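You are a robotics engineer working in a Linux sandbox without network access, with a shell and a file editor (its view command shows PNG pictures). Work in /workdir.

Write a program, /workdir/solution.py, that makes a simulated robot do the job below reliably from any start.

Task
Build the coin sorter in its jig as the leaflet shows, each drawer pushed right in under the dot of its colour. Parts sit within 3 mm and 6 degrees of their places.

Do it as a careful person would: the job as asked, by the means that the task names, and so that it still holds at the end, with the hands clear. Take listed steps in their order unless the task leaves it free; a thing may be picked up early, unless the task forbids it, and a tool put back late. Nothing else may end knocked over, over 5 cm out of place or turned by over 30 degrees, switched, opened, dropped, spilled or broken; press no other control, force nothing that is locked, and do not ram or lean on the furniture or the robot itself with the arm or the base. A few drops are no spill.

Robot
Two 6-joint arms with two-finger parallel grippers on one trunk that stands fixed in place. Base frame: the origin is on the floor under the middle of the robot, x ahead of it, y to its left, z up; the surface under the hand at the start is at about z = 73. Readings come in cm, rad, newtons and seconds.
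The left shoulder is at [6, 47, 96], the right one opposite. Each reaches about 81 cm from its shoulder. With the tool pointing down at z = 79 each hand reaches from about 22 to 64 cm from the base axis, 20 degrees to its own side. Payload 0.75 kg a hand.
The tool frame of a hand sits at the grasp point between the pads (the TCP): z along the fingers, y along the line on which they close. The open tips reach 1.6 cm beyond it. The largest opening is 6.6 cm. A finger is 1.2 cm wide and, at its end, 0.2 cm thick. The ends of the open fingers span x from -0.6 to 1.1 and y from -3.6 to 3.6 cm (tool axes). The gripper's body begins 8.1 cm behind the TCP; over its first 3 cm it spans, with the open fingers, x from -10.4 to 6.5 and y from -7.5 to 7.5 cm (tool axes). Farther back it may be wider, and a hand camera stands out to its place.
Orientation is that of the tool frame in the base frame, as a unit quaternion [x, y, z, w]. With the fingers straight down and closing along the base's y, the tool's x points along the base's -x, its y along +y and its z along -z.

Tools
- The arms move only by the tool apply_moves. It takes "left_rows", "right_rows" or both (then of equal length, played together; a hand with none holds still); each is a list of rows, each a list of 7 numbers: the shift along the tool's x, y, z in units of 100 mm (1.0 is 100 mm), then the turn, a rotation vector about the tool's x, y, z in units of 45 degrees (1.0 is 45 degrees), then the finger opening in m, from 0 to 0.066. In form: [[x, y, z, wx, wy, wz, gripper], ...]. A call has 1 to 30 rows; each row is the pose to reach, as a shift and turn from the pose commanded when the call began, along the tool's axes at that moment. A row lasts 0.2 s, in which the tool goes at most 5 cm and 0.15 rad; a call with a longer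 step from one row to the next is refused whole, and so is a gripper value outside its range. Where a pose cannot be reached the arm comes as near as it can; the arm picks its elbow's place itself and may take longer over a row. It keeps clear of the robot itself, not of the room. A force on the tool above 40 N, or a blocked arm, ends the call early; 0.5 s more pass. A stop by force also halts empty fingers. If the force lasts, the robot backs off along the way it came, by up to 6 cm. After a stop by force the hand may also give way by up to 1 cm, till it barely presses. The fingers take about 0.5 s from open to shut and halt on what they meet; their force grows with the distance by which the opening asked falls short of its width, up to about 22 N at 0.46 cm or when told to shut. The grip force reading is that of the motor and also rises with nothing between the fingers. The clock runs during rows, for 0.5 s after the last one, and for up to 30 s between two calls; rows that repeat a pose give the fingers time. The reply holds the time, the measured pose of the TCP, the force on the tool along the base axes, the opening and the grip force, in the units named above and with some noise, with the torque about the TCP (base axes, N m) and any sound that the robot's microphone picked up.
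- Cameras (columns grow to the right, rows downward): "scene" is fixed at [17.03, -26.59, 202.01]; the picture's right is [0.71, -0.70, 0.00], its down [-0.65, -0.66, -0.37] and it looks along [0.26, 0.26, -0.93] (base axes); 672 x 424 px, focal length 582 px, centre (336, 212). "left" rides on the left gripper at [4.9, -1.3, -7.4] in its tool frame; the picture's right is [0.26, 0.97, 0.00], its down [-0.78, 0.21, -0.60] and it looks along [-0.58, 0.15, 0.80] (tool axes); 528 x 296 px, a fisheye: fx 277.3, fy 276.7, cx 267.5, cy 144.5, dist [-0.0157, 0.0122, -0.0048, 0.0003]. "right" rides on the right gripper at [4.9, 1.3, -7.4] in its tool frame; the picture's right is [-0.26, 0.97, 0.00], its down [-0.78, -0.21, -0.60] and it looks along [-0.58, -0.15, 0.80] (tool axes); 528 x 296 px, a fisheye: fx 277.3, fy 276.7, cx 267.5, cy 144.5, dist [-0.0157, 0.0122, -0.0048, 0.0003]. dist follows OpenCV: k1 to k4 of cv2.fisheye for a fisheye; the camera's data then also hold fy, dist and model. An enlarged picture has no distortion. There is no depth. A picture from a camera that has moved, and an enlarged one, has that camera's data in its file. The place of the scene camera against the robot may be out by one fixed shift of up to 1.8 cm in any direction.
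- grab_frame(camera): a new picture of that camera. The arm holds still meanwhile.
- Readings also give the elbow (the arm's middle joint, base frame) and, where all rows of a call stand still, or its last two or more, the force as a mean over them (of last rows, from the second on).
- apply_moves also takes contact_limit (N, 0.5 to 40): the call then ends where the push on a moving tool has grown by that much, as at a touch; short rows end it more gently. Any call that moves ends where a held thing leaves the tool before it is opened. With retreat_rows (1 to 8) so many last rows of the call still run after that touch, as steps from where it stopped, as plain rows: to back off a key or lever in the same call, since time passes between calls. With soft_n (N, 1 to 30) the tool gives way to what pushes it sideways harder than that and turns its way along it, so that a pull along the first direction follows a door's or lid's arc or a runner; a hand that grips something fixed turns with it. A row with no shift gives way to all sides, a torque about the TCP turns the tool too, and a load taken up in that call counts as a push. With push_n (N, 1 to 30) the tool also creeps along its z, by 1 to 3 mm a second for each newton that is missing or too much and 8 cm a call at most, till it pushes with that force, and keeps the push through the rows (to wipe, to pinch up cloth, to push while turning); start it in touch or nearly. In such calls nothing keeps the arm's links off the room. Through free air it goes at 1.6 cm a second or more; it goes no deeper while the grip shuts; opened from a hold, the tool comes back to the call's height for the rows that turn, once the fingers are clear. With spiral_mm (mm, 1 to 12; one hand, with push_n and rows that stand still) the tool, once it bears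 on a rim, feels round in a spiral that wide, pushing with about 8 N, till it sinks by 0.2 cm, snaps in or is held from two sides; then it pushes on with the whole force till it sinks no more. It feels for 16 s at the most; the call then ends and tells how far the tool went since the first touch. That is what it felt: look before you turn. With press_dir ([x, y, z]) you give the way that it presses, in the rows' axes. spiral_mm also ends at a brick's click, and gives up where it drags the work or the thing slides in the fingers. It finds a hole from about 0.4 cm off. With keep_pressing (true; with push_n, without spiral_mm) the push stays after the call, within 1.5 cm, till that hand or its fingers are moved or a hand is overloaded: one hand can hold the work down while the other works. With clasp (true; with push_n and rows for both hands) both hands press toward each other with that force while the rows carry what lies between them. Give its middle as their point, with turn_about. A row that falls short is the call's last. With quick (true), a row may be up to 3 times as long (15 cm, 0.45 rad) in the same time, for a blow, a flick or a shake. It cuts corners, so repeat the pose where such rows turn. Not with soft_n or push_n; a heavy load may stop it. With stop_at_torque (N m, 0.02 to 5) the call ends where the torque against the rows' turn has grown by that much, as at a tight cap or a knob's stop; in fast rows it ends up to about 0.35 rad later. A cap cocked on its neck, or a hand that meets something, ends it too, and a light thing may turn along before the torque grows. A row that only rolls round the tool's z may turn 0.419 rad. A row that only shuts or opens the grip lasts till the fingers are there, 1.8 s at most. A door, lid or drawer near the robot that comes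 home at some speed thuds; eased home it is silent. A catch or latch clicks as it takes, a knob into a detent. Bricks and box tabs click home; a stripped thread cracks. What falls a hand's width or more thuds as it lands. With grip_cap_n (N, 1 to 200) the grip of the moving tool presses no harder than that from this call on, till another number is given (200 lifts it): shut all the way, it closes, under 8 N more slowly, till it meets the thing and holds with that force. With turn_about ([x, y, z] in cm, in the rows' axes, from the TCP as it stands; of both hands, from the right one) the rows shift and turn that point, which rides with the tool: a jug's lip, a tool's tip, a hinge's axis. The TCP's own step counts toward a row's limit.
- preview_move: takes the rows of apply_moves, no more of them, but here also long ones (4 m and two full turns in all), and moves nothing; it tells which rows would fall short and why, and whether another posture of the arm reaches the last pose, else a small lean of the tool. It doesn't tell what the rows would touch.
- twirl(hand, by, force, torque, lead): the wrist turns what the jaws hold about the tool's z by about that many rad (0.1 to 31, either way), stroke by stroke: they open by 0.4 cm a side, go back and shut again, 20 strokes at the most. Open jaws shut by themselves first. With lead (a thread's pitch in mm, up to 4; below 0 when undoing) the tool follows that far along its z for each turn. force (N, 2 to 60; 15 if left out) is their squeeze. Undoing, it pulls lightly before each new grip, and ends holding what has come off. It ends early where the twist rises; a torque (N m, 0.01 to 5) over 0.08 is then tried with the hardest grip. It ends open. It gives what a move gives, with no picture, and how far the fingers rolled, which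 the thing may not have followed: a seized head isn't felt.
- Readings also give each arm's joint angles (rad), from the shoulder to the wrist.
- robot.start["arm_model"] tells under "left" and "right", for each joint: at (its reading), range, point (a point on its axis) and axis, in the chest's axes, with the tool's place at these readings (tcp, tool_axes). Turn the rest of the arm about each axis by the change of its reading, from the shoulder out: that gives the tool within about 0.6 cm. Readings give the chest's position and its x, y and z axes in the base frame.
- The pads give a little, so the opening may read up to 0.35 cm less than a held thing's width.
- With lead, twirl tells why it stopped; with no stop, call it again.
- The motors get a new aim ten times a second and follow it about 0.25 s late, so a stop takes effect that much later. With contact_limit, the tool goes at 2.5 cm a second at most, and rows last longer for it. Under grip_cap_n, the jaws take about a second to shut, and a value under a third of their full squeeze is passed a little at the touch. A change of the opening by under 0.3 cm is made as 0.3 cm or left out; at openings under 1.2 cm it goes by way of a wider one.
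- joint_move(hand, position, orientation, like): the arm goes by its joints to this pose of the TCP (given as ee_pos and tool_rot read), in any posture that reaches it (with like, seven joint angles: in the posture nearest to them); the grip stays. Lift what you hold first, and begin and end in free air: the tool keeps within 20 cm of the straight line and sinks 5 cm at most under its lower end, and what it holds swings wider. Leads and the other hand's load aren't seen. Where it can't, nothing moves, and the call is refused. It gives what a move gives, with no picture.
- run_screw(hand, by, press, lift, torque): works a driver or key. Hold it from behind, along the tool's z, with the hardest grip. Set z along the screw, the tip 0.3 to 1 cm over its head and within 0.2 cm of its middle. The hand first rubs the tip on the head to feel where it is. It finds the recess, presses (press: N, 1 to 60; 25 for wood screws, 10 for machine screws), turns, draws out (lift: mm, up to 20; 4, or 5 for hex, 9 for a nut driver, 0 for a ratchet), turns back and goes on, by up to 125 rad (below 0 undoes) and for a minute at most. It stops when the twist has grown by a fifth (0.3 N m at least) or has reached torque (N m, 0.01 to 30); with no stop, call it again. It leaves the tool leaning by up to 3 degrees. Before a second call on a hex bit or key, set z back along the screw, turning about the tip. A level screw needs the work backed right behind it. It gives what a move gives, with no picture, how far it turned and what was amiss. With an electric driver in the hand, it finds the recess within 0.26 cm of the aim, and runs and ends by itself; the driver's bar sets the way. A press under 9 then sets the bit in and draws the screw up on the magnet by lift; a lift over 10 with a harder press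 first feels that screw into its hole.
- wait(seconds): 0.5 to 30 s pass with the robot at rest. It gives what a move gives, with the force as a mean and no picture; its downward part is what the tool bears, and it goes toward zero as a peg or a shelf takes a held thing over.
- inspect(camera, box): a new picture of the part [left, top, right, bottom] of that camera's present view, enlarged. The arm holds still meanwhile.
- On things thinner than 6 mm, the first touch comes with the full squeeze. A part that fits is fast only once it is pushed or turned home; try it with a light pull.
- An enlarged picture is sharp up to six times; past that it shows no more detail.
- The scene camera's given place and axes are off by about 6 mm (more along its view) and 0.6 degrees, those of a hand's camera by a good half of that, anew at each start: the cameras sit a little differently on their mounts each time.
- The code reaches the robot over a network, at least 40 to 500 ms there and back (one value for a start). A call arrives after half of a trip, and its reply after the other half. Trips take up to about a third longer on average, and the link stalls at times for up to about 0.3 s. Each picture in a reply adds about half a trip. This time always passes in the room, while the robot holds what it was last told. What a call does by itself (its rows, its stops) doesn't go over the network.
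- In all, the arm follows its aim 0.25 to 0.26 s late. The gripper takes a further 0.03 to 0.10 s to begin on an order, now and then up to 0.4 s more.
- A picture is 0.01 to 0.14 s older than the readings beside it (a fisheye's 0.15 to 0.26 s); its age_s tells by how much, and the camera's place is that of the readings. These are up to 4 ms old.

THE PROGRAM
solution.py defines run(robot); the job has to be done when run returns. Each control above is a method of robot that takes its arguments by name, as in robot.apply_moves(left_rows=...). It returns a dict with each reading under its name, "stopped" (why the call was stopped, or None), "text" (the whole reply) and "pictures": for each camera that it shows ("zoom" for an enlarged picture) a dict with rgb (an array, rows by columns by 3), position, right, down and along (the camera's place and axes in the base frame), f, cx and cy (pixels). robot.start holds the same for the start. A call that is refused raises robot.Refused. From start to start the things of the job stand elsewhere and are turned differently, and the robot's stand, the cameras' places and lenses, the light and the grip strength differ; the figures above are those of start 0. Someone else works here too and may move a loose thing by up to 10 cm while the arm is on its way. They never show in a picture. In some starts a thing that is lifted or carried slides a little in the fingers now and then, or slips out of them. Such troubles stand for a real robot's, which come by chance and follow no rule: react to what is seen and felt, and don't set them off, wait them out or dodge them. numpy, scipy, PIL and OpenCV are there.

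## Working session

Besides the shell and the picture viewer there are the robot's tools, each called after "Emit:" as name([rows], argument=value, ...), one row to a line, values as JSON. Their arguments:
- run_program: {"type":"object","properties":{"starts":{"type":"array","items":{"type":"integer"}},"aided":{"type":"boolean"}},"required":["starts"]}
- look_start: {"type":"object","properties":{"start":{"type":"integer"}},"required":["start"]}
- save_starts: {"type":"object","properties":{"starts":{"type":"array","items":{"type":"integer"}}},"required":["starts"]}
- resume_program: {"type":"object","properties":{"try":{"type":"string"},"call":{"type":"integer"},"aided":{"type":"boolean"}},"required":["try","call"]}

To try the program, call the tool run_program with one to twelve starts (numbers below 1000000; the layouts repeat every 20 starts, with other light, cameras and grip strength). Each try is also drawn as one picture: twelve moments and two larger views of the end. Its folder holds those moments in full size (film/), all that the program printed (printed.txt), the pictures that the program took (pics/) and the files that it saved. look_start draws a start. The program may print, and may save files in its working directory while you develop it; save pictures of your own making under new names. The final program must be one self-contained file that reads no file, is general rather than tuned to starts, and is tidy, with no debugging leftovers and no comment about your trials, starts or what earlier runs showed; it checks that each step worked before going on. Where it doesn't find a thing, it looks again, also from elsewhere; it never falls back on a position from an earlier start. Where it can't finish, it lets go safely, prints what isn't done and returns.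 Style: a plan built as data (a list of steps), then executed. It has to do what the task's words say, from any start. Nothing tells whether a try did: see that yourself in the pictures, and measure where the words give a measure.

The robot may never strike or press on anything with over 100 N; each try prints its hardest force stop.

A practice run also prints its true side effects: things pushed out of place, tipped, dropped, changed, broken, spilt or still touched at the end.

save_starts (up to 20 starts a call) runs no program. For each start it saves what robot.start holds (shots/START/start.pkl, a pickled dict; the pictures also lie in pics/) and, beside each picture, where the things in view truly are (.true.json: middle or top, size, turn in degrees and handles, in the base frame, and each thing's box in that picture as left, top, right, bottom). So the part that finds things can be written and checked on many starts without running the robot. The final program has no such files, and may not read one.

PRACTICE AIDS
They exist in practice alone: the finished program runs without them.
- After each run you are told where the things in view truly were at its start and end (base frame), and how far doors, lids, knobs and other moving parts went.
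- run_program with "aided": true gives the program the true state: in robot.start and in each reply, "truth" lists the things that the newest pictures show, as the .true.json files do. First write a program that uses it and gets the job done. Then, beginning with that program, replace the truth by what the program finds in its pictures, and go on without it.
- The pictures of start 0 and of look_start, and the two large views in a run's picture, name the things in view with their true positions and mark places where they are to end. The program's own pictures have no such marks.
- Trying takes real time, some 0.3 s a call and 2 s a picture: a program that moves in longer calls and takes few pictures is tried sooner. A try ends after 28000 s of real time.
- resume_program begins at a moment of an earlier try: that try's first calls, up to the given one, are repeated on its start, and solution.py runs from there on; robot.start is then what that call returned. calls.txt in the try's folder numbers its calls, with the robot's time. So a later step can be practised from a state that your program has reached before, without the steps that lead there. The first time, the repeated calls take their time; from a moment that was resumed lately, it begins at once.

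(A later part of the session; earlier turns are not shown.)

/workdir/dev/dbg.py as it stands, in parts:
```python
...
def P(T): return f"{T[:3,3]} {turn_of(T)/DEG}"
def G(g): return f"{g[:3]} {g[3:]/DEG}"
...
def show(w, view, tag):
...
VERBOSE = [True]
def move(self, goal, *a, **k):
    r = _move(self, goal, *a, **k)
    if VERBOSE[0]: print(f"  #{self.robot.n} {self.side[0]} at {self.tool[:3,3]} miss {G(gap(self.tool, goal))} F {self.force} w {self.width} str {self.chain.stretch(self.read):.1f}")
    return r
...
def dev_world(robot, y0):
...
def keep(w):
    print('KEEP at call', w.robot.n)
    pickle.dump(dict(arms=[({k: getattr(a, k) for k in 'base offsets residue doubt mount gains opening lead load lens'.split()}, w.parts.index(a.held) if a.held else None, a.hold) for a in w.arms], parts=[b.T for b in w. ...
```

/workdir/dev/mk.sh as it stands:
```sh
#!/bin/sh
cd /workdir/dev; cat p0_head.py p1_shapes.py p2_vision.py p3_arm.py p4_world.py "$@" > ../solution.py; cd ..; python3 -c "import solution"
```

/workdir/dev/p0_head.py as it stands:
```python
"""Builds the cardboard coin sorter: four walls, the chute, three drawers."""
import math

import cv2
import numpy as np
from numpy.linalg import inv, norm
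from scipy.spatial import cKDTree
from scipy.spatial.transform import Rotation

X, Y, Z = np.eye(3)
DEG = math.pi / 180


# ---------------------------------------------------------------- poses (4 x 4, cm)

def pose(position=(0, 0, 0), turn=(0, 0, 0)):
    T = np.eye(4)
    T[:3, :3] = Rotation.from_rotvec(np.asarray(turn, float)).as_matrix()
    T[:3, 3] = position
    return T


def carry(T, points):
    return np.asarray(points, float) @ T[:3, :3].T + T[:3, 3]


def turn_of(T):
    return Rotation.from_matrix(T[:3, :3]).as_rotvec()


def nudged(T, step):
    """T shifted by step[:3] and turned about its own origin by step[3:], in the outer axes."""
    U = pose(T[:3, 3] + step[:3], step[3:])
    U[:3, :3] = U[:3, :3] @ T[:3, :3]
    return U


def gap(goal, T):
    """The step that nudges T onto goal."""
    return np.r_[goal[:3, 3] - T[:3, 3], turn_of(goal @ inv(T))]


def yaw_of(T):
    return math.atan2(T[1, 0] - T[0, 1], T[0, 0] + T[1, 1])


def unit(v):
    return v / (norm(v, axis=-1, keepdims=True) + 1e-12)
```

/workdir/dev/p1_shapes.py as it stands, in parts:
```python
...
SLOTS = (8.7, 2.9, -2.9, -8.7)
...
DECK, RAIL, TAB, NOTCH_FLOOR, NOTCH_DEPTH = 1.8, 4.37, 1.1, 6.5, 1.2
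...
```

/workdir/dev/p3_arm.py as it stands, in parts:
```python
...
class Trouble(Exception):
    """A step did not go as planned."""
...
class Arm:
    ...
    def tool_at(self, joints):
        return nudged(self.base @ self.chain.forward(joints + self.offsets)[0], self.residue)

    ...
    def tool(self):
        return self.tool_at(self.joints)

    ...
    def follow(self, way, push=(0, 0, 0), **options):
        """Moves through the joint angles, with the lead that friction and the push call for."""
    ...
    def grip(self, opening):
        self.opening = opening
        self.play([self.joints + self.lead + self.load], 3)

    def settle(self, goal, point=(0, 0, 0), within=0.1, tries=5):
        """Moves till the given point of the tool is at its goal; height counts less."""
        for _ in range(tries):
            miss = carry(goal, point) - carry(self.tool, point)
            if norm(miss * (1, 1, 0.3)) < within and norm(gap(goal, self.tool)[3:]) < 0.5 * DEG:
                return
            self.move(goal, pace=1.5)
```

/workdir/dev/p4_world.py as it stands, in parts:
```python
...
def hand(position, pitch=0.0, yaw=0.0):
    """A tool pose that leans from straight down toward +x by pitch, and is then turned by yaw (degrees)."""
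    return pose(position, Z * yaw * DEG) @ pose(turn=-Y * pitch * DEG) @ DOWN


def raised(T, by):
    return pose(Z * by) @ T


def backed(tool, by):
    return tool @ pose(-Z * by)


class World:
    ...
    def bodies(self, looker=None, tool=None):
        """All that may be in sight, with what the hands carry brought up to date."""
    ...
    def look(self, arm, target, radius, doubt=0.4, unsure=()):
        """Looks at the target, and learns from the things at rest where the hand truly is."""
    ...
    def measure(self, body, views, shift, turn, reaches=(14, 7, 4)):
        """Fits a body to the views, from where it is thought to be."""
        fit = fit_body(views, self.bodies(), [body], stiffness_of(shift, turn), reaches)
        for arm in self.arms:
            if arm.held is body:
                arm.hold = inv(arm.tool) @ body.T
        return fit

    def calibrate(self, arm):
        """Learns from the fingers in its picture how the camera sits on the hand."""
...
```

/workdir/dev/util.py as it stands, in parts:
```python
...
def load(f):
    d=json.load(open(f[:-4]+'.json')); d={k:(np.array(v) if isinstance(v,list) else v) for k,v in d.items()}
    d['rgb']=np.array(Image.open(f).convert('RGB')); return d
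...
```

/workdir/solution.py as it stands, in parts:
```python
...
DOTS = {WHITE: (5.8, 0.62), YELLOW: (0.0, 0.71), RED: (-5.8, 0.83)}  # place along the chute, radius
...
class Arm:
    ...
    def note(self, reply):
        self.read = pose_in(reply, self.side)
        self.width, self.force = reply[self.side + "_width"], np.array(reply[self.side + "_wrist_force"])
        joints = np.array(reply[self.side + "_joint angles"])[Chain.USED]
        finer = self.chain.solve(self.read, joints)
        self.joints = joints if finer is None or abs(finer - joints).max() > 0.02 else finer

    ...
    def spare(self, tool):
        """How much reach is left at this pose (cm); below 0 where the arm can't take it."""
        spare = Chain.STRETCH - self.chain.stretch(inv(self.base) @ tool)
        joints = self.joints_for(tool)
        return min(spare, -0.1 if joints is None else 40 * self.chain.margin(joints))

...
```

View /tmp/m.png

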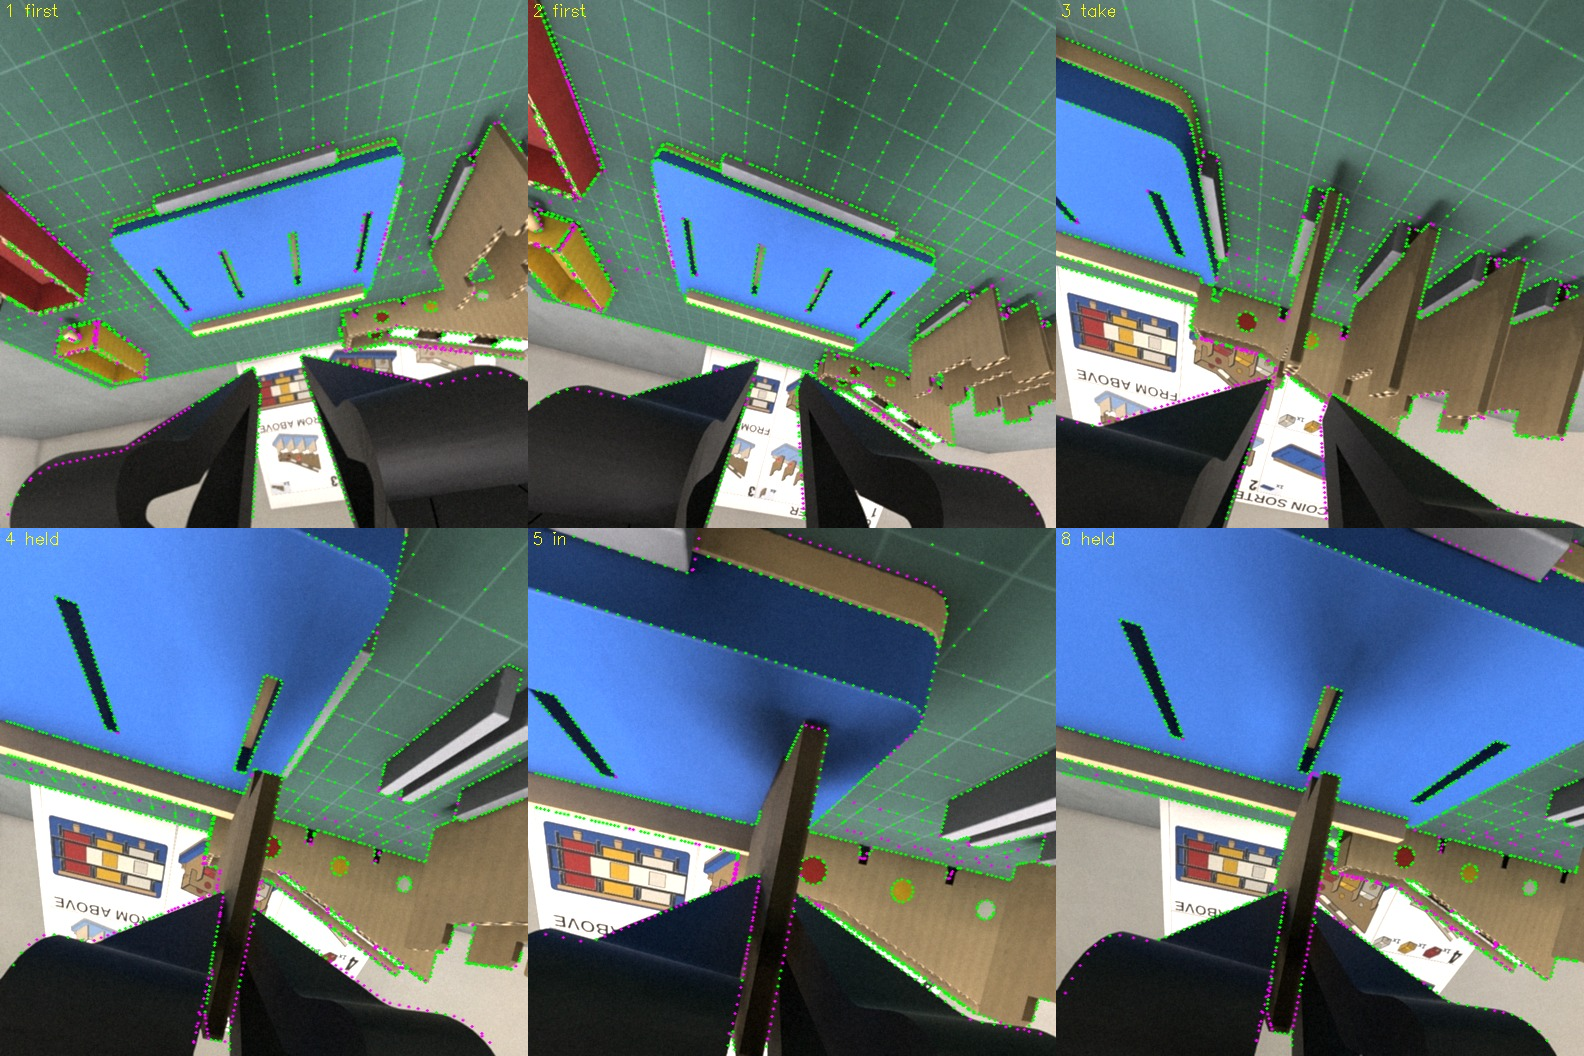

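```bash
cd /workdir; grep -n "TRIAL right" runs/010_start0/printed.txt | head -1; sed -n '/^offered/,$p' runs/010_start0/printed.txt | grep -v "^  \[v" | cut -c1-200; cat runs/010_start0/calls.txt | tail -5
```

```text
116:TRIAL right 8.7 -0.25 0
offered 634 points, 78% 133 points, 95% [ 0.01 -0.08  0.08] [-0.22  0.32 -0.07] 51 points, 77% slid [0.24 0.04 0.03] [ 1.   -2.36  0.57] at [-11.09  -0.54   7.89] [ -1.9   -3.21 -89.96]
taker 814 points, 80% 144 points, 87% [-0.04 -0.02 -0.01] [-0.29 -0.15  0.17]
taker 747 points, 90% 166 points, 76% [-0.01 -0.02  0.04] [-0.24  0.01  0.11] 74 points, 79% [-0.27 -0.06 -0.03] [ 0.52 -1.51 -0.34]
grip 0.41 [-0.04 -0.03  0.1 ] [-0.03  0.3  -0.13]
taken 675 points, 86% 147 points, 82% [ 0.02  0.03 -0.01] [-0.11 -0.06  0.12] 70 points, 75% slid [-0.07 -0.15 -0.13] [0.23 1.4  0.17] at [-10.95  -0.27   7.68] [-5.71  3.8  89.78]
held 711 points, 86% 128 points, 84% [ 0.08  0.06 -0.03] [ 0.38  0.08 -0.09] 75 points, 78% slid [ 0.02  0.02 -0.02] [-0.31 -0.45 -0.  ] at [-0.93 -8.37  4.09] [ 0.41 -0.43 -0.39]
TRIAL right 8.7 -0.25 0
      hover [0.01 0.23 1.64] [10.89  0.01  0.11] [ 1.1  1.4 -4.4]
      touch [-0.05  0.19  1.35] [11.31  0.04 -0.19] [0.2 1.  3. ]
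      swept [-0.06 -0.37  0.93] [11.54  0.2  -0.85] [1.  5.2 4.2]
      upright [-0.14 -0.32  0.99] [ 6.31  0.19 -0.46] [-2.4 -2.1  5.7]
      down [-0.07 -0.24  0.91] [ 0.56  0.16 -0.13] [-2.  -5.1  6.7]
in 589 points, 87% 107 points, 82% [ 0.07  0.12 -0.02] [ 0.16  0.26 -0.21] 65 points, 74% slid [-0.09  0.17  0.05] [1.66 0.51 0.54] at [-1.17 -8.68  1.64] [2.06 0.88 0.28]
      SEEN [-0.17  0.02  0.94] [2.06 0.88 0.28] [-2.  -5.1  6.7]
TRIAL right 8.7 -0.45 0.12
      hover [0.11 0.54 1.57] [11.05  0.04 -0.06] [-4.  -5.   3.2]
      touch [0.09 0.52 1.19] [10.94 -0.08  0.14] [-2.3 -0.5  8.8]
      swept [-0.07 -0.07  0.85] [11.3  -0.   -0.05] [ 4.  12.4 -1. ]
      upright [-0.09  0.01  0.4 ] [5.81 0.48 0.3 ] [-1.  -2.   7.9]
      down [0.08 0.13 0.02] [-0.14  0.05  0.5 ] [-4.  -6.5 11.8]
in 496 points, 84% 85 points, 69% [ 0.06  0.11 -0.03] [ 0.16  0.27 -0.19] 54 points, 66% slid [-0.05 -0.2   0.03] [-1.38  0.11 -0.63] at [-0.97 -8.73  0.73] [-1.48  0.21 -0.11]
      SEEN [ 0.03 -0.03  0.03] [-1.48  0.21 -0.11] [-4.  -6.5 11.8]
TRIAL right 8.7 -0.1 -0.12
      hover [-0.11  0.09  1.66] [10.88  0.08  0.  ] [-3.7 -5.3  3.4]
      touch [-0.11 -0.03  1.1 ] [11.11 -0.18 -0.41] [-3.4 -3.4  8.4]
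      swept [ 0.02 -0.3   1.09] [11.31 -0.41 -0.55] [2.9 8.3 7.8]
      upright [ 0.06 -0.44  1.09] [ 5.73 -0.31 -0.25] [-2.6 -3.8 10.7]
      down [ 0.15 -0.3   1.11] [-0.17 -0.5   0.11] [-4.8 -7.1 12.9]
in 500 points, 85% 106 points, 79% [ 0.02  0.08 -0.01] [ 0.11  0.21 -0.27] 65 points, 68% slid [ 0.07 -0.02  0.02] [-0.63  0.11 -0.15] at [-0.81 -9.04  1.85] [-0.83 -0.42 -0.16]
      SEEN [ 0.19 -0.34  1.15] [-0.83 -0.42 -0.16] [-4.8 -7.1 12.9]
held 600 points, 94% 86 points, 73% [ 0.04  0.04 -0.03] [-0.01  0.07 -0.1 ] 64 points, 72% slid [ 0.06  0.02 -0.01] [ 0.38 -0.11 -0.13] at [-0.64 -2.67  4.95] [ 1.09 -0.83 -0.44]
TRIAL right 2.9 -0.25 0
      hover [-0.06  0.29  1.61] [11.21  0.03  0.01] [ 0.  -1.1 -1.4]
      touch [-0.03  0.3   1.37] [11.21  0.04  0.01] [-5.7 -7.   3.2]
      swept [ 0.13 -0.35  1.08] [11.   -0.23 -0.77] [1.9 6.5 6.5]
      upright [ 0.17 -0.74  1.09] [ 5.55  0.01 -0.83] [-2.1 -7.2  5.3]
      down [ 0.16 -0.53  1.07] [-0.13 -0.08 -0.27] [-5.  -8.5  7.7]
in 440 points, 86% 39 points, 60% [ 0.01  0.03 -0.03] [ 0.05  0.11 -0.18] 66 points, 70% slid [-0.11 -0.    0.04] [-0.15  1.14  0.14] at [-0.98 -3.44  1.79] [-0.2   1.11 -0.24]
      SEEN [ 0.02 -0.54  1.09] [-0.2   1.11 -0.24] [-5.  -8.5  7.7]
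TRIAL right 2.9 -0.45 0.12
      hover [0.18 0.42 1.43] [11.   -0.11 -0.07] [-1.2 -4.8  3.4]
      touch [0.2  0.46 1.16] [10.92 -0.34  0.29] [-1.2 -1.   6. ]
      swept [ 0.15 -0.29  0.91] [11.38 -0.08 -0.51] [ 4.2  9.9 -1.1]
      upright [-0.1  -0.1   0.54] [5.9  0.19 0.16] [-5.  -5.1  8.6]
      down [ 0.06 -0.03 -0.02] [-0.32  0.3   0.23] [-5.4 -8.5  8.6]
in 472 points, 92% 10 points, 26% [-0.    0.05  0.  ] [ 0.05  0.12 -0.14] 43 points, 60% slid [-0.02 -0.01  0.04] [ 0.12 -0.52  0.09] at [-0.98 -2.9   0.76] [-0.2  -0.2   0.36]
      SEEN [0.02 0.   0.06] [-0.2  -0.2   0.36] [-5.4 -8.5  8.6]
TRIAL right 2.9 -0.1 -0.12
      hover [-0.07  0.16  1.82] [11.43  0.15 -0.08] [-4.6 -6.9  2.1]
      touch [-0.24 -0.    0.89] [10.97  0.2   0.06] [0.7 0.2 2.7]
      swept [-0.23 -0.22  0.79] [11.08  0.07 -0.14] [ 4.4 11.4  0.9]
      upright [-0.23 -0.17  0.62] [5.72 0.07 0.09] [-1.8 -2.5  6.4]
      down [-0.17 -0.11  0.17] [-0.28  0.04  0.04] [-3.6 -5.2  7.8]
      down [-0.06 -0.06  0.07] [-0.34 -0.11  0.14] [-4.6 -5.5 10.3]
in 445 points, 82% 11 points, 26% [-0.02  0.03 -0.01] [ 0.05  0.08 -0.09] 47 points, 63% slid [0.09 0.08 0.08] [ 0.52 -0.19  0.18] at [-0.99 -2.89  0.83] [ 0.19 -0.34  0.37]
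      SEEN [0.01 0.01 0.13] [ 0.19 -0.34  0.37] [-4.6 -5.5 10.3]
held 657 points, 91% 57 points, 61% [ 0.03  0.01 -0.02] [-0.06  0.1  -0.05] 59 points, 72% slid [ 0.25 -0.04 -0.03] [-0.13 -2.61 -0.27] at [-0.55  2.75  4.98] [ 0.17 -2.71 -0.69]
TRIAL right -2.9 -0.25 0
      hover [-0.05  0.22  1.38] [10.79  0.14  0.07] [ 5.8 11.1 -4.6]
      touch [-0.06  0.18  1.06] [11.26  0.28 -0.06] [-1.1 -1.5  4.8]
      swept [-0.11 -0.19  0.9 ] [11.79  0.18 -0.54] [ 4.5 11.5 -1.3]
      upright [-0.04 -0.12  0.82] [ 6.05  0.23 -0.34] [-1.8 -5.4  5.1]
      down [ 0.03 -0.1   0.07] [ 0.57  0.38 -0.16] [-4.4 -9.3  4.2]
in 457 points, 87% 2 points, 20% [0.01 0.   0.03] [ 0.15  0.12 -0.09] 48 points, 66% slid [0.01 0.09 0.08] [ 0.85 -1.15  0.28] at [-0.97  2.9   0.91] [ 1.65 -0.75  0.06]
      SEEN [0.03 0.   0.21] [ 1.65 -0.75  0.06] [-4.4 -9.3  4.2]
TRIAL right -2.9 -0.45 0.12
      hover [0.02 0.46 1.53] [10.96  0.18 -0.11] [ 0.  -3.  -2.6]
      touch [0.15 0.41 1.24] [10.7  -0.31 -0.1 ] [-5.  -6.3  6.6]
      swept [ 0.16 -0.25  1.23] [11.33 -0.54 -0.77] [3.8 9.6 2.6]
      upright [ 0.27 -0.45  1.24] [ 4.97 -0.57 -0.33] [-1.6 -0.1 10.2]
      down [ 0.3  -0.34  1.2 ] [-0.32 -0.51 -0.01] [ -6.3 -11.2  10.9]
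in 463 points, 84% 1 points, 8% [ 0.01  0.   -0.03] [ 0.05  0.07 -0.06] 59 points, 63% slid [ 0.22 -0.16 -0.02] [-1.63 -1.07 -0.18] at [-0.48  2.39  1.82] [-2.04 -1.63 -0.17]
      SEEN [ 0.52 -0.51  1.12] [-2.04 -1.63 -0.17] [ -6.3 -11.2  10.9]
TRIAL right -2.9 -0.1 -0.12
      hover [-0.13  0.1   1.86] [11.22  0.1   0.06] [ 3.2  5.  -0.1]
      touch [-0.13  0.    1.02] [11.22  0.29 -0.18] [-5.2 -7.6  4.5]
      swept [ 0.03 -0.27  1.06] [11.18 -0.1  -0.59] [3.1 8.8 2.9]
      upright [ 0.13 -0.56  1.05] [ 5.49 -0.03 -0.65] [-4.6 -9.7  7.3]
      down [ 0.16 -0.4   1.06] [-0.2  -0.21 -0.23] [ -7.4 -12.    9.4]
in 512 points, 89% 2 points, 13% [-0.03 -0.01 -0.01] [ 0.15  0.04 -0.05] 58 points, 63% slid [ 0.01 -0.02  0.03] [-0.29 -0.4   0.02] at [-0.87  2.47  1.8 ] [-0.38 -0.63 -0.21]
      SEEN [ 0.13 -0.43  1.1 ] [-0.38 -0.63 -0.21] [ -7.4 -12.    9.4]
212 328.1 s apply_moves
213 329.8 s apply_moves
214 331.2 s apply_moves
215 331.3 s inspect
216 334.0 s apply_moves
```

```bash
cd /workdir/dev; cp p5_steps.py old_p5.py; cat > p5_steps.py <<'E'


# ---------------------------------------------------------------- handling

HALF_TURN = pose(turn=Z * math.pi)
WALL_GRASP = hand((-2.4, 0, 5.6), 57)


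class Builder:
    def __init__(self, world):
        self.world = world

    def other(self, arm):
        return next(other for other in self.world.arms if other is not arm)

    def travel(self, arm, goal):
        """Goes to the goal by the lowest way that keeps clear of things."""
        arm.residue, routes = np.zeros(6), [[goal]]
        for lift in (0, 3, 6, 10, 14, 18):
            level = max(arm.tool[2, 3], goal[2, 3]) + lift
            routes.append([raised(T, level - T[2, 3]) for T in (arm.tool, goal) if level > T[2, 3] + 0.5] + [goal])
        enough = min(2.0, self.world.room(arm, [arm.tool]), self.world.room(arm, [goal])) - 0.2
        best, most = None, -math.inf
        for way in filter(None, map(arm.route, routes)):
            room = self.world.room(arm, [arm.tool_at(joints) for joints in way])
            if room > most:
                best, most = way, room
            if room >= enough:
                break
        if most < min(enough, 0.5):
            raise Trouble(f"no clear way for the {arm.side} arm")
        arm.follow(best)

    def park(self, arm):
        home = pose(arm.chain.shoulder + (26, 0, 4)) @ hand((0, 0, 0), 15)
        self.travel(arm, arm.base @ home)

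    def take(self, arm, body, grasp, opening, size, skew=0):
        world = self.world
        askew = nudged(grasp, np.r_[0, 0, 0, 0, 0, skew * DEG])
        arm.opening = opening
        self.travel(arm, raised(backed(body.T @ askew, 6), 1))
        view = world.look(arm, carry(body.T, (0, 0, 2)), 14, unsure=[body])
        fit = world.measure(body, [view], (0.3, 0.3, 0.03), (0.3, 0.3, 2))
        print("take", body.name, view.fit, view.fit.grid, G(arm.residue), fit, P(body.T)); show(world, view, "take")
        self.close_on(arm, body, askew, size)
        arm.hold = arm.hold @ pose(grasp[:3, 3]) @ pose(turn=Z * skew * DEG) @ pose(-grasp[:3, 3])

    def close_on(self, arm, body, grasp, size):
        goal = body.T @ grasp
        arm.settle(backed(goal, 5), within=0.15)
        arm.move(goal, pace=1.2)
        arm.settle(goal, within=0.15)
        arm.grip(0)
        print("grip", arm.width, P(inv(goal) @ arm.tool))
        if abs(arm.width - size + 0.1) > 0.3:
            raise Trouble(f"the {body.name} is not in the fingers")
        arm.held, arm.hold = body, inv(arm.tool) @ body.T

    def see_held(self, arm, point, radius, shift=0.2, turn=2.0, doubt=0.4, tag="held", helper=None):
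        world, body = self.world, arm.held
        world.bodies()
        views = [world.look(each, carry(body.T, point), radius, doubt) for each in (arm, helper) if each]
        before = arm.hold
        fit = world.measure(body, views, shift, turn)
        print(tag, [(v.fit, v.fit.grid) for v in views], G(arm.residue), fit, "slid", P(inv(before) @ arm.hold), "at", P(body.T))
        for view in views: show(world, view, tag)
        return fit

    def let_go(self, arm, opening, back=5):
        arm.move(arm.tool)
        self.world.bodies()
        arm.held = None
        arm.grip(opening)
        arm.move(backed(arm.tool, back), pace=1.5)

    def hand_over(self, giver, taker):
        world, wall = self.world, giver.held
        toward = inv(giver.base)[:3, :3].T @ (taker.chain.shoulder - giver.chain.shoulder)
        meet = pose((-11, -0.5 * carry(inv(giver.base), (0, 0, 0))[1], 7), Z * math.atan2(toward[1], toward[0]))
        self.travel(giver, meet @ inv(giver.hold))
        self.see_held(giver, (0, 0, 2), 14, tag="offered")
        grasp = HALF_TURN @ WALL_GRASP
        taker.opening = 3.5
        self.travel(taker, backed(wall.T @ grasp, 8))
        view = world.look(taker, carry(wall.T, (0, 0, -2)), 25)
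        print("taker", view.fit, view.fit.grid, G(taker.residue)); show(world, view, "taker")
        taker.settle(backed(wall.T @ grasp, 4), within=0.15)
        view = world.look(taker, carry(wall.T, (0, 0, 2)), 10)
        before = wall.T
        fit = world.measure(wall, [view], 0.2, 1)
        print("taker", view.fit, view.fit.grid, G(taker.residue), fit, P(inv(before) @ wall.T)); show(world, view, "taker")
        self.close_on(taker, wall, grasp, 0.5)
        self.let_go(giver, 3.5, 8)
        wall.T, taker.hold = wall.T @ HALF_TURN, taker.hold @ HALF_TURN
        self.see_held(taker, (-1, 0, 2), 8, tag="taken")

    def slot_in(self, arm, seat, start=-0.35, lean=16, down=5):
        """Leans the held wall, draws its low edge into the slot, and stands it up."""
        side = np.sign(carry(inv(seat) @ arm.base, arm.chain.shoulder)[1])

        def at(across, height, lean):
            return seat @ pose((0, side * across, height), -X * side * lean * DEG) @ inv(arm.hold)

        def now():
            return (inv(seat) @ arm.tool @ arm.hold)[1:3, 3] * (side, 1)

        def push(across, down):
            return seat[:3, :3] @ (0, side * across, -down)

        def tell(tag): print("     ", tag, P(inv(seat) @ arm.tool @ arm.hold), arm.force)
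        arm.move(at(start, 2.2, lean), pace=1)
        self.see_held(arm, (-1, 0, 1), 8, tag="leaning")
        arm.settle(at(start, 1.6, lean), arm.hold[:3, 3]); tell("hover")
        arm.move(at(start, TAB, lean), push=push(0, down), rows=3); tell("touch")
        arm.move(at(0.1, TAB - 0.2, lean), push=push(5, down), rows=8); tell("swept")
        arm.move(at(*now(), lean / 2), push=push(1.5, 6), rows=4); tell("upright")
        for _ in range(4):
            across, height = now()
            arm.move(at(across / 2, max(height - 0.3, 0), 0), push=push(0, 6), rows=3); tell("down")
            if now()[1] > height - 0.1 or now()[1] < 0.1:
                break

    def fit_wall(self, arm, seat):
        wall = arm.held
        self.travel(arm, raised(seat, 3.5) @ inv(arm.hold))
        self.see_held(arm, (-1, 0, 1), 9)
        for attempt in range(6):
            self.slot_in(arm, seat)
            self.see_held(arm, (-1, 0, 2), 7, tag="in")
            off = inv(seat) @ wall.T
            print("RESULT", arm.side, P(off))
            if off[2, 3] < 0.55 and abs(off[1, 3]) < 0.15:
                break
            arm.move(raised(arm.tool, 1.5), pace=0.7)
        else:
            raise Trouble("the wall does not go into its slot")
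        self.let_go(arm, 2.8)
        wall.T = seat
        view = self.world.look(arm, carry(seat, (0, 0, 3)), 10, unsure=[wall])
        fit = self.world.measure(wall, [view], 0.2, 2)
        print("placed", view.fit, fit, P(inv(seat) @ wall.T)); show(self.world, view, "placed")
        wall.T = seat
E
cat > e1.py <<'E'
def experiment(robot):
    w = dev_world(robot, 0); b = Builder(w)
    L, R = w.arms
    VERBOSE[0] = False
    for a in (R, L):
        a.opening = 2.0
        a.move(raised(a.tool, 2))
        b.travel(a, hand((-8, 0, 17), 35))
        v = w.look(a, (-1, 0, 0), 25, doubt=1.5); print(v.fit, v.fit.grid, G(a.residue))
        print(w.calibrate(a), P(a.mount)); show(w, v, 'first')
        if a is R: b.park(a)
    for wall, y in zip(w.walls, SLOTS[::-1]):
        b.take(L, wall, WALL_GRASP, 2.0, .5)
        L.move(raised(L.tool, 3), pace=1)
        arm = L
        if y < 0:
            b.hand_over(L, R); b.park(L); arm = R
        b.fit_wall(arm, w.plinth.T@pose((0, y, DECK-TAB)))
        if arm is R: b.park(R)
    b.park(L)
    keep(w)
E
./mk.sh p5_steps.py dbg.py e1.py
```

```text
(no output)
```

Emit:
run_program(starts=[0])

```text
start 0: the program ran to its end; ended at 268 s after 143 calls; force stops 0; side effects: none; picture: runs/011_start0/film.png
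truly, at the start (base frame, cm): sorter wall middle [52.0, 16.0, 78.9], turned -90.0 degrees; sorter wall middle [52.0, 20.2, 78.9], turned -90.0 degrees; sorter wall middle [52.0, 24.4, 78.9], turned -90.0 degrees; sorter wall middle [52.0, 28.6, 78.9], turned -90.0 degrees; coin chute middle [65.0, 18.5, 79.8], turned -90.0 degrees; white coin drawer middle [45.9, -26.5, 76.8], turned -90.0 degrees; yellow coin drawer middle [58.9, -22.0, 76.8], turned -90.0 degrees; red coin drawer middle [45.9, -17.5, 76.8], turned -90.0 degrees; sorter plinth middle [53.0, 0.0, 76.5], turned -90.0 degrees; sorter board middle [54.0, 0.0, 74.7], turned -90.0 degrees
truly, at the end (base frame, cm): sorter wall middle [52.9, -8.6, 79.6], turned 90.0 degrees; sorter wall middle [53.0, -2.8, 79.6], turned 90.0 degrees; sorter wall middle [52.9, 3.0, 79.6], turned -90.0 degrees; sorter wall middle [53.0, 8.8, 79.6], turned -90.0 degrees; coin chute middle [65.0, 18.5, 79.8], turned -90.0 degrees; white coin drawer middle [45.9, -26.5, 76.8], turned -90.0 degrees; yellow coin drawer middle [58.9, -22.0, 76.8], turned -90.0 degrees; red coin drawer middle [45.9, -17.5, 76.8], turned -90.0 degrees
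[v21] take
grip 0.41 [ 0.11 -0.07 -0.01] [ 0.05  0.33 -0.41]
held [(633 points, 85%, 47 points, 70%)] [ 0.06  0.05 -0.07] [-0.   -0.1  -0.22] 56 points, 65% slid [-0.07  0.01  0.07] [-0.58  1.07  0.29] at [-1.1   3.05  3.95] [-0.06  0.91 -0.44]
  [v22] held
leaning [(484 points, 83%, 34 points, 62%)] [ 0.01  0.03 -0.05] [-0.   -0.17 -0.08] 54 points, 65% slid [0.05 0.02 0.  ] [ 0.12 -0.39 -0.08] at [-1.01  2.64  2.54] [-15.69  -0.25   0.54]
  [v23] leaning
      hover [ 0.02 -0.3   1.65] [-15.8   -0.08  -0.18] [-4.7  4.8  1.6]
      touch [-0.07 -0.33  1.08] [-16.22   0.28   0.12] [-2.5  3.1  7.8]
      swept [ 0.02 -0.02  0.96] [-16.65  -0.18   0.41] [ 1.4 -7.2  9.7]
      upright [0.09 0.12 0.79] [-8.29  0.27  0.4 ] [-0.2  4.2  6.7]
      down [0.09 0.19 0.05] [-0.31  0.36  0.34] [0.4 4.2 4.7]
in [(409 points, 74%, 10 points, 42%)] [ 0.02  0.   -0.04] [-0.02 -0.03 -0.12] 39 points, 50% slid [-0.12 -0.13  0.05] [-0.96 -0.14 -0.19] at [-1.02  2.92  0.79] [-1.28  0.36  0.1 ]
  [v24] in
RESULT left [-0.02  0.02  0.09] [-1.28  0.36  0.1 ]
placed 792 points, 88% 82 points, 87% [0.16 0.05 0.02] [-0.07  0.2   0.12]
  [v25] placed
take wall 480 points, 75% 185 points, 85% [-0.06  0.02  0.1 ] [ 0.07  0.18 -0.01] 64 points, 96% [-1.86 28.63 -0.01] [0.22 0.04 0.03]
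  [v26] take
grip 0.41 [-0.21 -0.11  0.  ] [-0.05  0.08 -0.48]
held [(679 points, 83%, 101 points, 72%)] [ 0.04 -0.02  0.  ] [ 0.03  0.02 -0.04] 43 points, 57% slid [0.01 0.   0.09] [-0.74  0.93  0.61] at [-1.23  8.55  3.92] [-0.09  1.17  0.37]
  [v27] held
leaning [(538 points, 88%, 88 points, 73%)] [ 0.01 -0.   -0.02] [ 0.12 -0.01  0.12] 53 points, 72% slid [ 0.11 -0.02 -0.07] [ 0.02  0.58 -0.2 ] at [-0.85  8.48  2.61] [-15.9    0.52   0.13]
  [v28] leaning
      hover [-0.02 -0.41  1.83] [-16.28   0.12  -0.35] [ 1.7 -1.9  2.9]
      touch [-0.1  -0.23  1.05] [-15.9   -0.04   0.14] [-2.1  4.   9.7]
      swept [ 0.04 -0.04  1.  ] [-16.77  -0.34   0.31] [ 0.8 -6.4 11.2]
      upright [0.12 0.08 0.95] [-8.07 -0.27  0.16] [-2.5  4.8 10.3]
      down [0.16 0.21 0.16] [0.14 0.23 0.42] [2.  2.5 5.2]
      down [ 0.17  0.15 -0.02] [-0.11 -0.02  0.41] [ 5.5 -3.2  6.1]
in [(447 points, 73%, 58 points, 60%)] [ 0.01 -0.03 -0.05] [0.12 0.12 0.06] 37 points, 52% slid [-0.17 -0.08  0.16] [-0.69 -0.39 -0.07] at [-1.    8.74  0.8 ] [-0.78 -0.26  0.27]
  [v29] in
RESULT left [-0.    0.04  0.1 ] [-0.78 -0.26  0.27]
placed 687 points, 81% 52 points, 75% [0.29 0.05 0.01] [-0.05  0.51  0.06]
  [v30] placed
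KEEP at call 143
```

```bash
cd /workdir; grep -v "^  \[v" runs/011_start0/printed.txt | cut -c1-170 | sed -n '5,52p'
```

```text
take wall 826 points, 89% 197 points, 93% [0.   0.05 0.07] [-0.04 -0.02  0.05] 57 points, 85% [-1.77 16.01 -0.  ] [-0.03  0.03  0.11]
grip 0.41 [ 0.1  -0.    0.09] [ 0.61 -0.26  0.16]
offered [(633 points, 77%, 128 points, 92%)] [0.   0.01 0.05] [-0.33  0.31  0.02] 52 points, 76% slid [-0.11 -0.01  0.04] [-0.5   0.32 -0.12] at [-11.14   0.05   7.31] [ 
taker 813 points, 81% 155 points, 96% [-0.06  0.   -0.01] [-0.36 -0.22  0.19]
taker 742 points, 90% 178 points, 79% [ 0.01 -0.02  0.04] [-0.21 -0.08  0.19] 77 points, 86% [-0.26 -0.   -0.2 ] [ 0.38 -0.34 -0.1 ]
grip 0.41 [-0.01 -0.01  0.09] [-0.09  0.07 -0.35]
taken [(638 points, 86%, 151 points, 81%)] [0.   0.02 0.  ] [-0.16 -0.1   0.14] 71 points, 76% slid [ 0.03 -0.18 -0.2 ] [0.15 0.24 0.37] at [-10.98   0.37   6.87] [ 0.11 
held [(736 points, 85%, 140 points, 86%)] [ 0.06  0.01 -0.03] [ 0.3   0.17 -0.08] 72 points, 78% slid [0.1  0.12 0.08] [-0.53 -1.2   0.34] at [-0.77 -8.5   4.4 ] [ 0.21 -
leaning [(705 points, 85%, 113 points, 80%)] [ 0.06  0.01 -0.  ] [-0.08 -0.1   0.17] 70 points, 74% slid [-0.15 -0.   -0.03] [ 0.31  1.03 -0.66] at [-1.24 -8.46  2.07] [1
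      hover [0.02 0.33 1.74] [16.    0.01 -0.02] [-1.3 -2.5  2.6]
      touch [-0.05  0.2   1.08] [16.01  0.05 -0.28] [-1.2 -1.7 11.2]
      swept [ 0.   -0.23  0.86] [16.59 -0.09 -0.63] [5.1 7.3 7.7]
      upright [-0.04 -0.23  0.65] [ 8.52  0.28 -0.42] [ 0.7 -0.9  8.3]
      down [-0.06 -0.18  0.04] [0.14 0.16 0.05] [-0.6 -3.8  8.3]
in [(552 points, 87%, 100 points, 74%)] [ 0.07  0.06 -0.01] [ 0.17  0.36 -0.28] 58 points, 74% slid [0.1  0.09 0.08] [ 1.01 -1.14  0.25] at [-0.99 -8.72  0.79] [ 1.43 -0.
RESULT right [ 0.01 -0.02  0.09] [ 1.43 -0.48 -0.19]
placed 711 points, 87% 86 points, 87% [ 0.17 -0.05  0.04] [ 0.    0.45 -0.08]
take wall 735 points, 88% 245 points, 87% [-0.04  0.04  0.02] [ 0.13 -0.02  0.01] 39 points, 95% [-1.87 20.21  0.  ] [0.01 0.04 0.22]
grip 0.41 [ 0.01 -0.03 -0.  ] [ 0.38  0.17 -0.18]
offered [(564 points, 75%, 126 points, 92%)] [0.07 0.03 0.05] [-0.16  0.29  0.15] 54 points, 77% slid [ 0.   -0.07 -0.01] [-0.69  0.77  0.05] at [-11.15  -0.14   6.93] [ 
taker 793 points, 79% 129 points, 91% [-0.06 -0.01  0.05] [-0.31 -0.26  0.14]
taker 734 points, 91% 175 points, 75% [-0.02 -0.06  0.06] [-0.26 -0.13  0.15] 90 points, 90% [-0.25 -0.08 -0.19] [ 0.15 -0.72 -0.29]
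grip 0.41 [0.12 0.04 0.07] [-0.17  0.12 -0.05]
taken [(643 points, 88%, 153 points, 80%)] [-0.01 -0.03  0.05] [-0.29 -0.15  0.14] 70 points, 74% slid [-0.07 -0.05 -0.15] [0.2  0.93 0.18] at [-11.18   0.05   6.59] [-0.
held [(549 points, 85%, 28 points, 70%)] [ 0.07  0.05 -0.07] [ 0.13  0.22 -0.23] 61 points, 73% slid [0.07 0.03 0.  ] [-0.12 -0.61 -0.16] at [-0.91 -3.11  4.15] [ 0.04 -0
leaning [(410 points, 75%, 20 points, 91%)] [ 0.05  0.04 -0.02] [ 0.15  0.09 -0.24] 67 points, 79% slid [-0.07  0.04  0.01] [-0.05  0.14  0.07] at [-1.29 -2.74  1.93] [14
      hover [0.07 0.32 1.63] [16.13  0.07  0.06] [ 2.3  1.6 -3.4]
      touch [-0.18 -0.02  1.07] [15.75  0.25 -0.42] [-0.3 -4.1  5.8]
      swept [-0.11 -0.29  0.88] [16.35 -0.09 -0.6 ] [6.1 8.2 7. ]
      upright [-0.34 -0.19  0.93] [ 8.4   0.37 -0.02] [-2.3 -2.3  6.2]
      down [-0.24 -0.09  0.54] [ 0.31  0.19 -0.  ] [-0.6 -4.4  5.2]
      down [-0.24 -0.11  0.36] [ 0.06  0.29 -0.01] [-1.2 -1.8  6.2]
      down [-0.21 -0.09  0.17] [ 0.32  0.2  -0.25] [-3.8 -4.3  6.9]
      down [-0.2  -0.05  0.16] [ 0.32  0.2  -0.25] [-4.  -5.5  8.3]
in [(262 points, 73%, 0 points, 0%)] [ 0.02  0.06 -0.05] [ 0.09  0.03 -0.16] 55 points, 72% slid [0.32 0.04 0.14] [ 0.8  -3.88  0.06] at [-0.89 -2.88  0.96] [ 1.07 -3.73 
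RESULT right [0.11 0.02 0.26] [ 1.07 -3.73 -0.13]
placed 594 points, 84% 73 points, 80% [ 0.28 -0.02 -0.01] [-0.03  0.51  0.01]
take wall 621 points, 86% 247 points, 87% [-0.04  0.02  0.05] [ 0.14 -0.06 -0.04] 35 points, 85% [-1.85 24.4   0.  ] [-0.    0.02  0.24]
grip 0.41 [ 0.11 -0.07 -0.01] [ 0.05  0.33 -0.41]
held [(633 points, 85%, 47 points, 70%)] [ 0.06  0.05 -0.07] [-0.   -0.1  -0.22] 56 points, 65% slid [-0.07  0.01  0.07] [-0.58  1.07  0.29] at [-1.1   3.05  3.95] [-0.06
leaning [(484 points, 83%, 34 points, 62%)] [ 0.01  0.03 -0.05] [-0.   -0.17 -0.08] 54 points, 65% slid [0.05 0.02 0.  ] [ 0.12 -0.39 -0.08] at [-1.01  2.64  2.54] [-15.6
      hover [ 0.02 -0.3   1.65] [-15.8   -0.08  -0.18] [-4.7  4.8  1.6]
      touch [-0.07 -0.33  1.08] [-16.22   0.28   0.12] [-2.5  3.1  7.8]
      swept [ 0.02 -0.02  0.96] [-16.65  -0.18   0.41] [ 1.4 -7.2  9.7]
      upright [0.09 0.12 0.79] [-8.29  0.27  0.4 ] [-0.2  4.2  6.7]
      down [0.09 0.19 0.05] [-0.31  0.36  0.34] [0.4 4.2 4.7]
in [(409 points, 74%, 10 points, 42%)] [ 0.02  0.   -0.04] [-0.02 -0.03 -0.12] 39 points, 50% slid [-0.12 -0.13  0.05] [-0.96 -0.14 -0.19] at [-1.02  2.92  0.79] [-1.28  
RESULT left [-0.02  0.02  0.09] [-1.28  0.36  0.1 ]
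```

View /workdir/runs/011_start0/film.png

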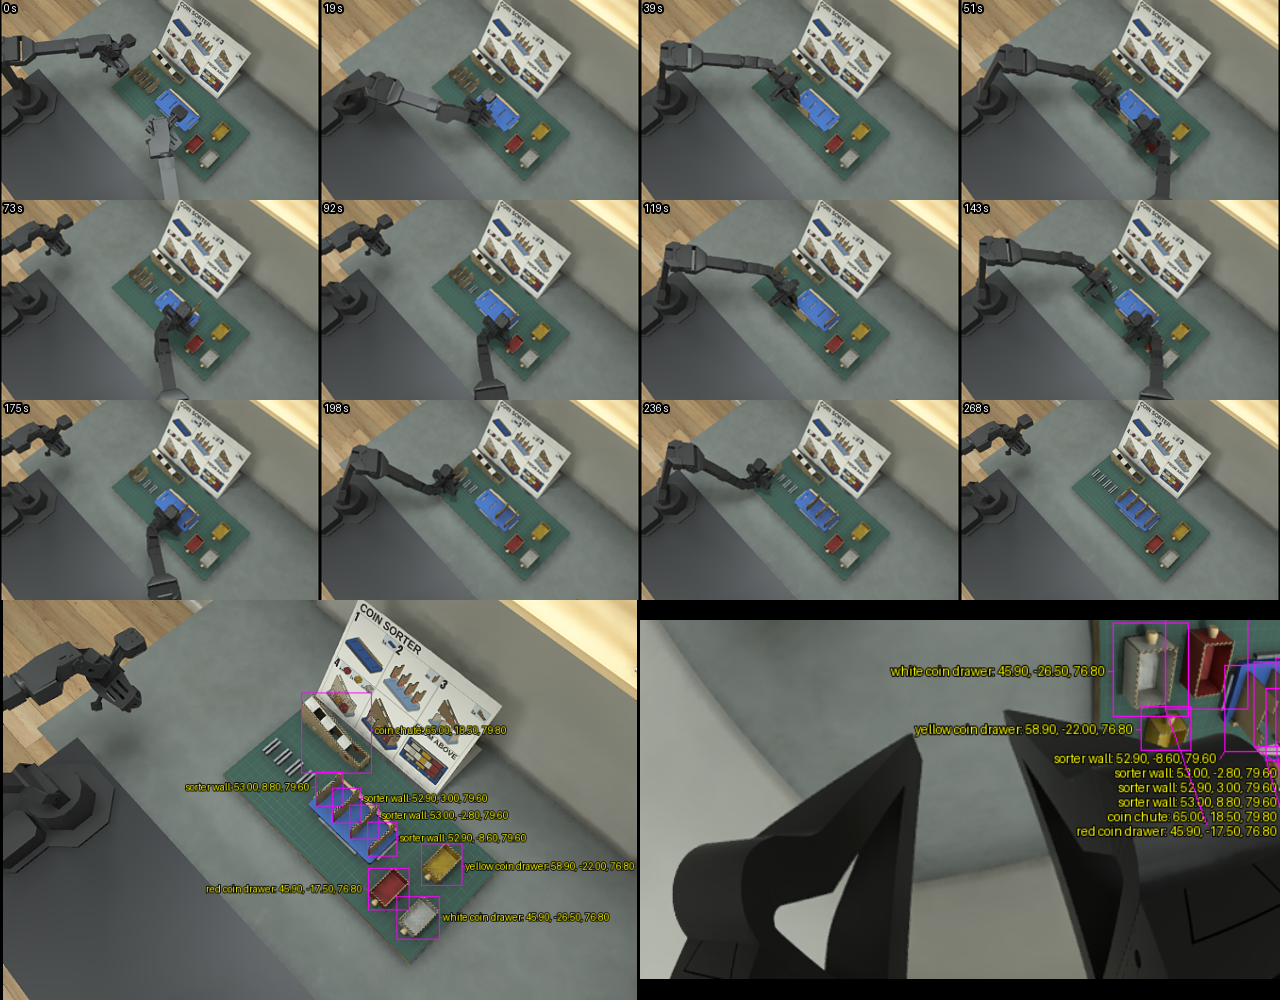

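```bash
cd /workdir/dev; cat > embed.py <<'E'
import sys, pickle, base64, zlib, numpy as np
start = pickle.load(open(f'/workdir/shots/{sys.argv[1]}/start.pkl','rb'))
for p in start['pictures'].values(): p['rgb'] = np.zeros_like(p['rgb'])
state = pickle.load(open(sys.argv[2],'rb'))
print("BLOB = '"+base64.b64encode(zlib.compress(pickle.dumps((start,state)))).decode()+"'")
E
cat >> dbg.py <<'E'
def resumed(robot, y0=0):
    import base64, zlib
    start, state = pickle.loads(zlib.decompress(base64.b64decode(BLOB)))
    now = robot.start; robot.start = start
    w = dev_world(robot, y0)
    for b, T in zip(w.parts, state['parts']): b.T = T
    for a, (d, held, hold) in zip(w.arms, state['arms']):
        a.__dict__.update(d); a.note(now); a.held = None if held is None else w.parts[held]; a.hold = hold
    return w
E
python3 embed.py 0 ../runs/011_start0/state143.pkl > blob.py; wc -c blob.py
cat > t15.py <<'E'
import sys; sys.path.insert(0,'/workdir')
from solution import *
class R0: 
    start=pickle.load(open('/workdir/shots/0/start.pkl','rb'))
for y0 in (0,-5,-10):
    w=dev_world(R0,y0); L,R=w.arms
    for wall,y in zip(w.walls,SLOTS): wall.T=w.plinth.T@pose((0,y,.7))
    seat=w.plinth.T@pose((0,0,6))
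    print('y0',y0)
    for yg,zg in ((7.5,6.5),(6,6),(4,5)):
      for pitch in (45,55,65):
        g=hand((0,yg,zg),pitch,-90)
        print(yg,pitch,'pick',[round(min(L.spare(w.chute.T@nudged(g,np.r_[0,0,0,0,0,d*DEG])),L.spare(backed(w.chute.T@nudged(g,np.r_[0,0,0,0,0,d*DEG]),6))),1) for d in (0,4,8,12)],
          'room',[round(w.room(L,[w.chute.T@nudged(g,np.r_[0,0,0,0,0,d*DEG])],6.6,[w.chute]),1) for d in (0,8)],'seat',round(L.spare(seat@g),1),round(w.room(L,[seat@g],6.6,[w.chute]),1))
    for c,d in w.drawers.items():
        s=w.plinth.T@pose((-4,DOTS[c][0],DECK))
        print(d.name,[(p,round(R.spare(d.T@hand((-2.6,0,2.3),p)),1),round(w.room(R,[d.T@hand((-2.6,0,2.3),p),backed(d.T@hand((-2.6,0,2.3),p),6)],6.6,[d]),1),round(R.spare(s@hand((-2.6,0,2.3),p)),1)) for p in (35,42,50,57)])
E
./mk.sh p5_steps.py dbg.py e1.py; python3 t15.py | sed 's/np.float64//g'
```

```text
10518 blob.py
y0 0
7.5 45 pick [(0.7), (1.7), (2.6), (3.6)] room [(0.5), (2.0)] seat 6.4 2.6
7.5 55 pick [(0.1), (2.0), (3.1), (4.2)] room [(0.0), (1.5)] seat 7.6 2.8
7.5 65 pick [-0.1, (1.0), (3.2), (4.4)] room [(-0.4), (1.1)] seat 8.5 2.9
6 45 pick [(0.4), (1.5), (2.4), (3.4)] room [(0.4), (1.9)] seat 5.7 2.9
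6 55 pick [-0.1, (1.8), (2.9), (4.0)] room [(-0.1), (1.4)] seat 7.0 2.8
6 65 pick [-0.1, (0.3), (2.8), (4.3)] room [(-0.5), (0.9)] seat 7.8 2.7
4 45 pick [-0.1, (1.1), (2.1), (3.0)] room [(0.1), (1.6)] seat 4.8 0.9
4 55 pick [-0.1, (0.8), (2.6), (3.7)] room [(-0.3), (1.2)] seat 6.1 0.9
4 65 pick [-0.1, -0.1, (1.5), (3.6)] room [(-0.8), (0.7)] seat 6.9 1.0
red [(35, (20.4), (0.6), (9.8)), (42, (21.6), (0.6), (10.8)), (50, (22.5), (0.7), (11.7)), (57, (16.5), (0.8), (12.2))]
white [(35, (26.6), (0.6), -0.1), (42, (21.0), (0.6), (0.5)), (50, (11.2), (0.7), (1.3)), (57, (6.0), (0.8), (1.0))]
yellow [(35, (13.4), (0.6), (4.9)), (42, (14.9), (0.4), (5.9)), (50, (16.2), (0.1), (6.7)), (57, (17.1), (0.1), (7.2))]
y0 -5
7.5 45 pick [-0.1, (0.9), (1.8), (2.7)] room [(0.5), (2.0)] seat 3.9 2.6
7.5 55 pick [-0.1, (1.4), (2.5), (3.5)] room [(0.0), (1.5)] seat 5.2 2.8
7.5 65 pick [-0.1, -0.1, (2.5), (3.9)] room [(-0.4), (1.1)] seat 6.2 2.9
6 45 pick [(-0.4), (0.5), (1.5), (2.4)] room [(0.4), (1.9)] seat 3.1 2.9
6 55 pick [-0.1, (0.4), (2.2), (3.2)] room [(-0.1), (1.4)] seat 4.5 2.8
6 65 pick [-0.1, -0.1, (1.6), (3.6)] room [(-0.5), (0.9)] seat 5.4 2.7
4 45 pick [(-0.9), -0.1, (1.0), (1.9)] room [(0.1), (1.6)] seat 2.0 0.9
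4 55 pick [(-0.5), -0.1, (1.3), (2.7)] room [(-0.3), (1.2)] seat 3.4 0.9
4 65 pick [(-0.5), -0.1, -0.1, (2.2)] room [(-0.8), (0.7)] seat 4.4 1.0
red [(35, (24.0), (0.6), (13.8)), (42, (25.2), (0.6), (14.9)), (50, (16.4), (0.7), (15.9)), (57, (10.4), (0.8), (16.5))]
white [(35, (27.6), (0.6), (4.2)), (42, (13.5), (0.6), (5.2)), (50, (5.6), (0.7), (6.0)), (57, (1.4), (0.8), (6.5))]
yellow [(35, (15.9), (0.6), (9.1)), (42, (17.4), (0.4), (10.1)), (50, (18.9), (0.1), (11.0)), (57, (15.4), (0.1), (11.6))]
y0 -10
7.5 45 pick [(-1.3), (-0.3), (0.6), (1.5)] room [(0.5), (2.0)] seat 1.0 2.6
7.5 55 pick [(-0.8), -0.1, (1.4), (2.4)] room [(0.0), (1.5)] seat 2.5 2.8
7.5 65 pick [(-0.6), -0.1, (0.6), (3.0)] room [(-0.4), (1.1)] seat 3.6 2.9
6 45 pick [(-1.7), (-0.8), -0.1, (1.0)] room [(0.4), (1.9)] seat -0.1 2.9
6 55 pick [(-1.2), -0.1, (0.1), (2.0)] room [(-0.1), (1.4)] seat 1.7 2.8
6 65 pick [(-1.0), -0.1, -0.1, (1.8)] room [(-0.5), (0.9)] seat 2.7 2.7
4 45 pick [(-2.4), (-1.4), (-0.5), -0.1] room [(0.1), (1.6)] seat -1.0 0.9
4 55 pick [(-1.8), (-0.7), -0.1, (0.4)] room [(-0.3), (1.2)] seat 0.5 0.9
4 65 pick [(-1.6), (-0.4), -0.1, -0.1] room [(-0.8), (0.7)] seat 1.5 1.0
red [(35, (27.2), (0.6), (17.6)), (42, (19.5), (0.6), (18.8)), (50, (10.0), (0.7), (19.9)), (57, (5.0), (0.8), (20.5))]
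white [(35, (17.6), (0.6), (8.5)), (42, (6.8), (0.6), (9.5)), (50, (1.3), (0.7), (10.3)), (57, -0.1, (0.8), (10.9))]
yellow [(35, (17.9), (0.6), (13.1)), (42, (19.5), (0.4), (14.3)), (50, (17.0), (0.1), (15.2)), (57, (9.6), (0.1), (15.8))]
```

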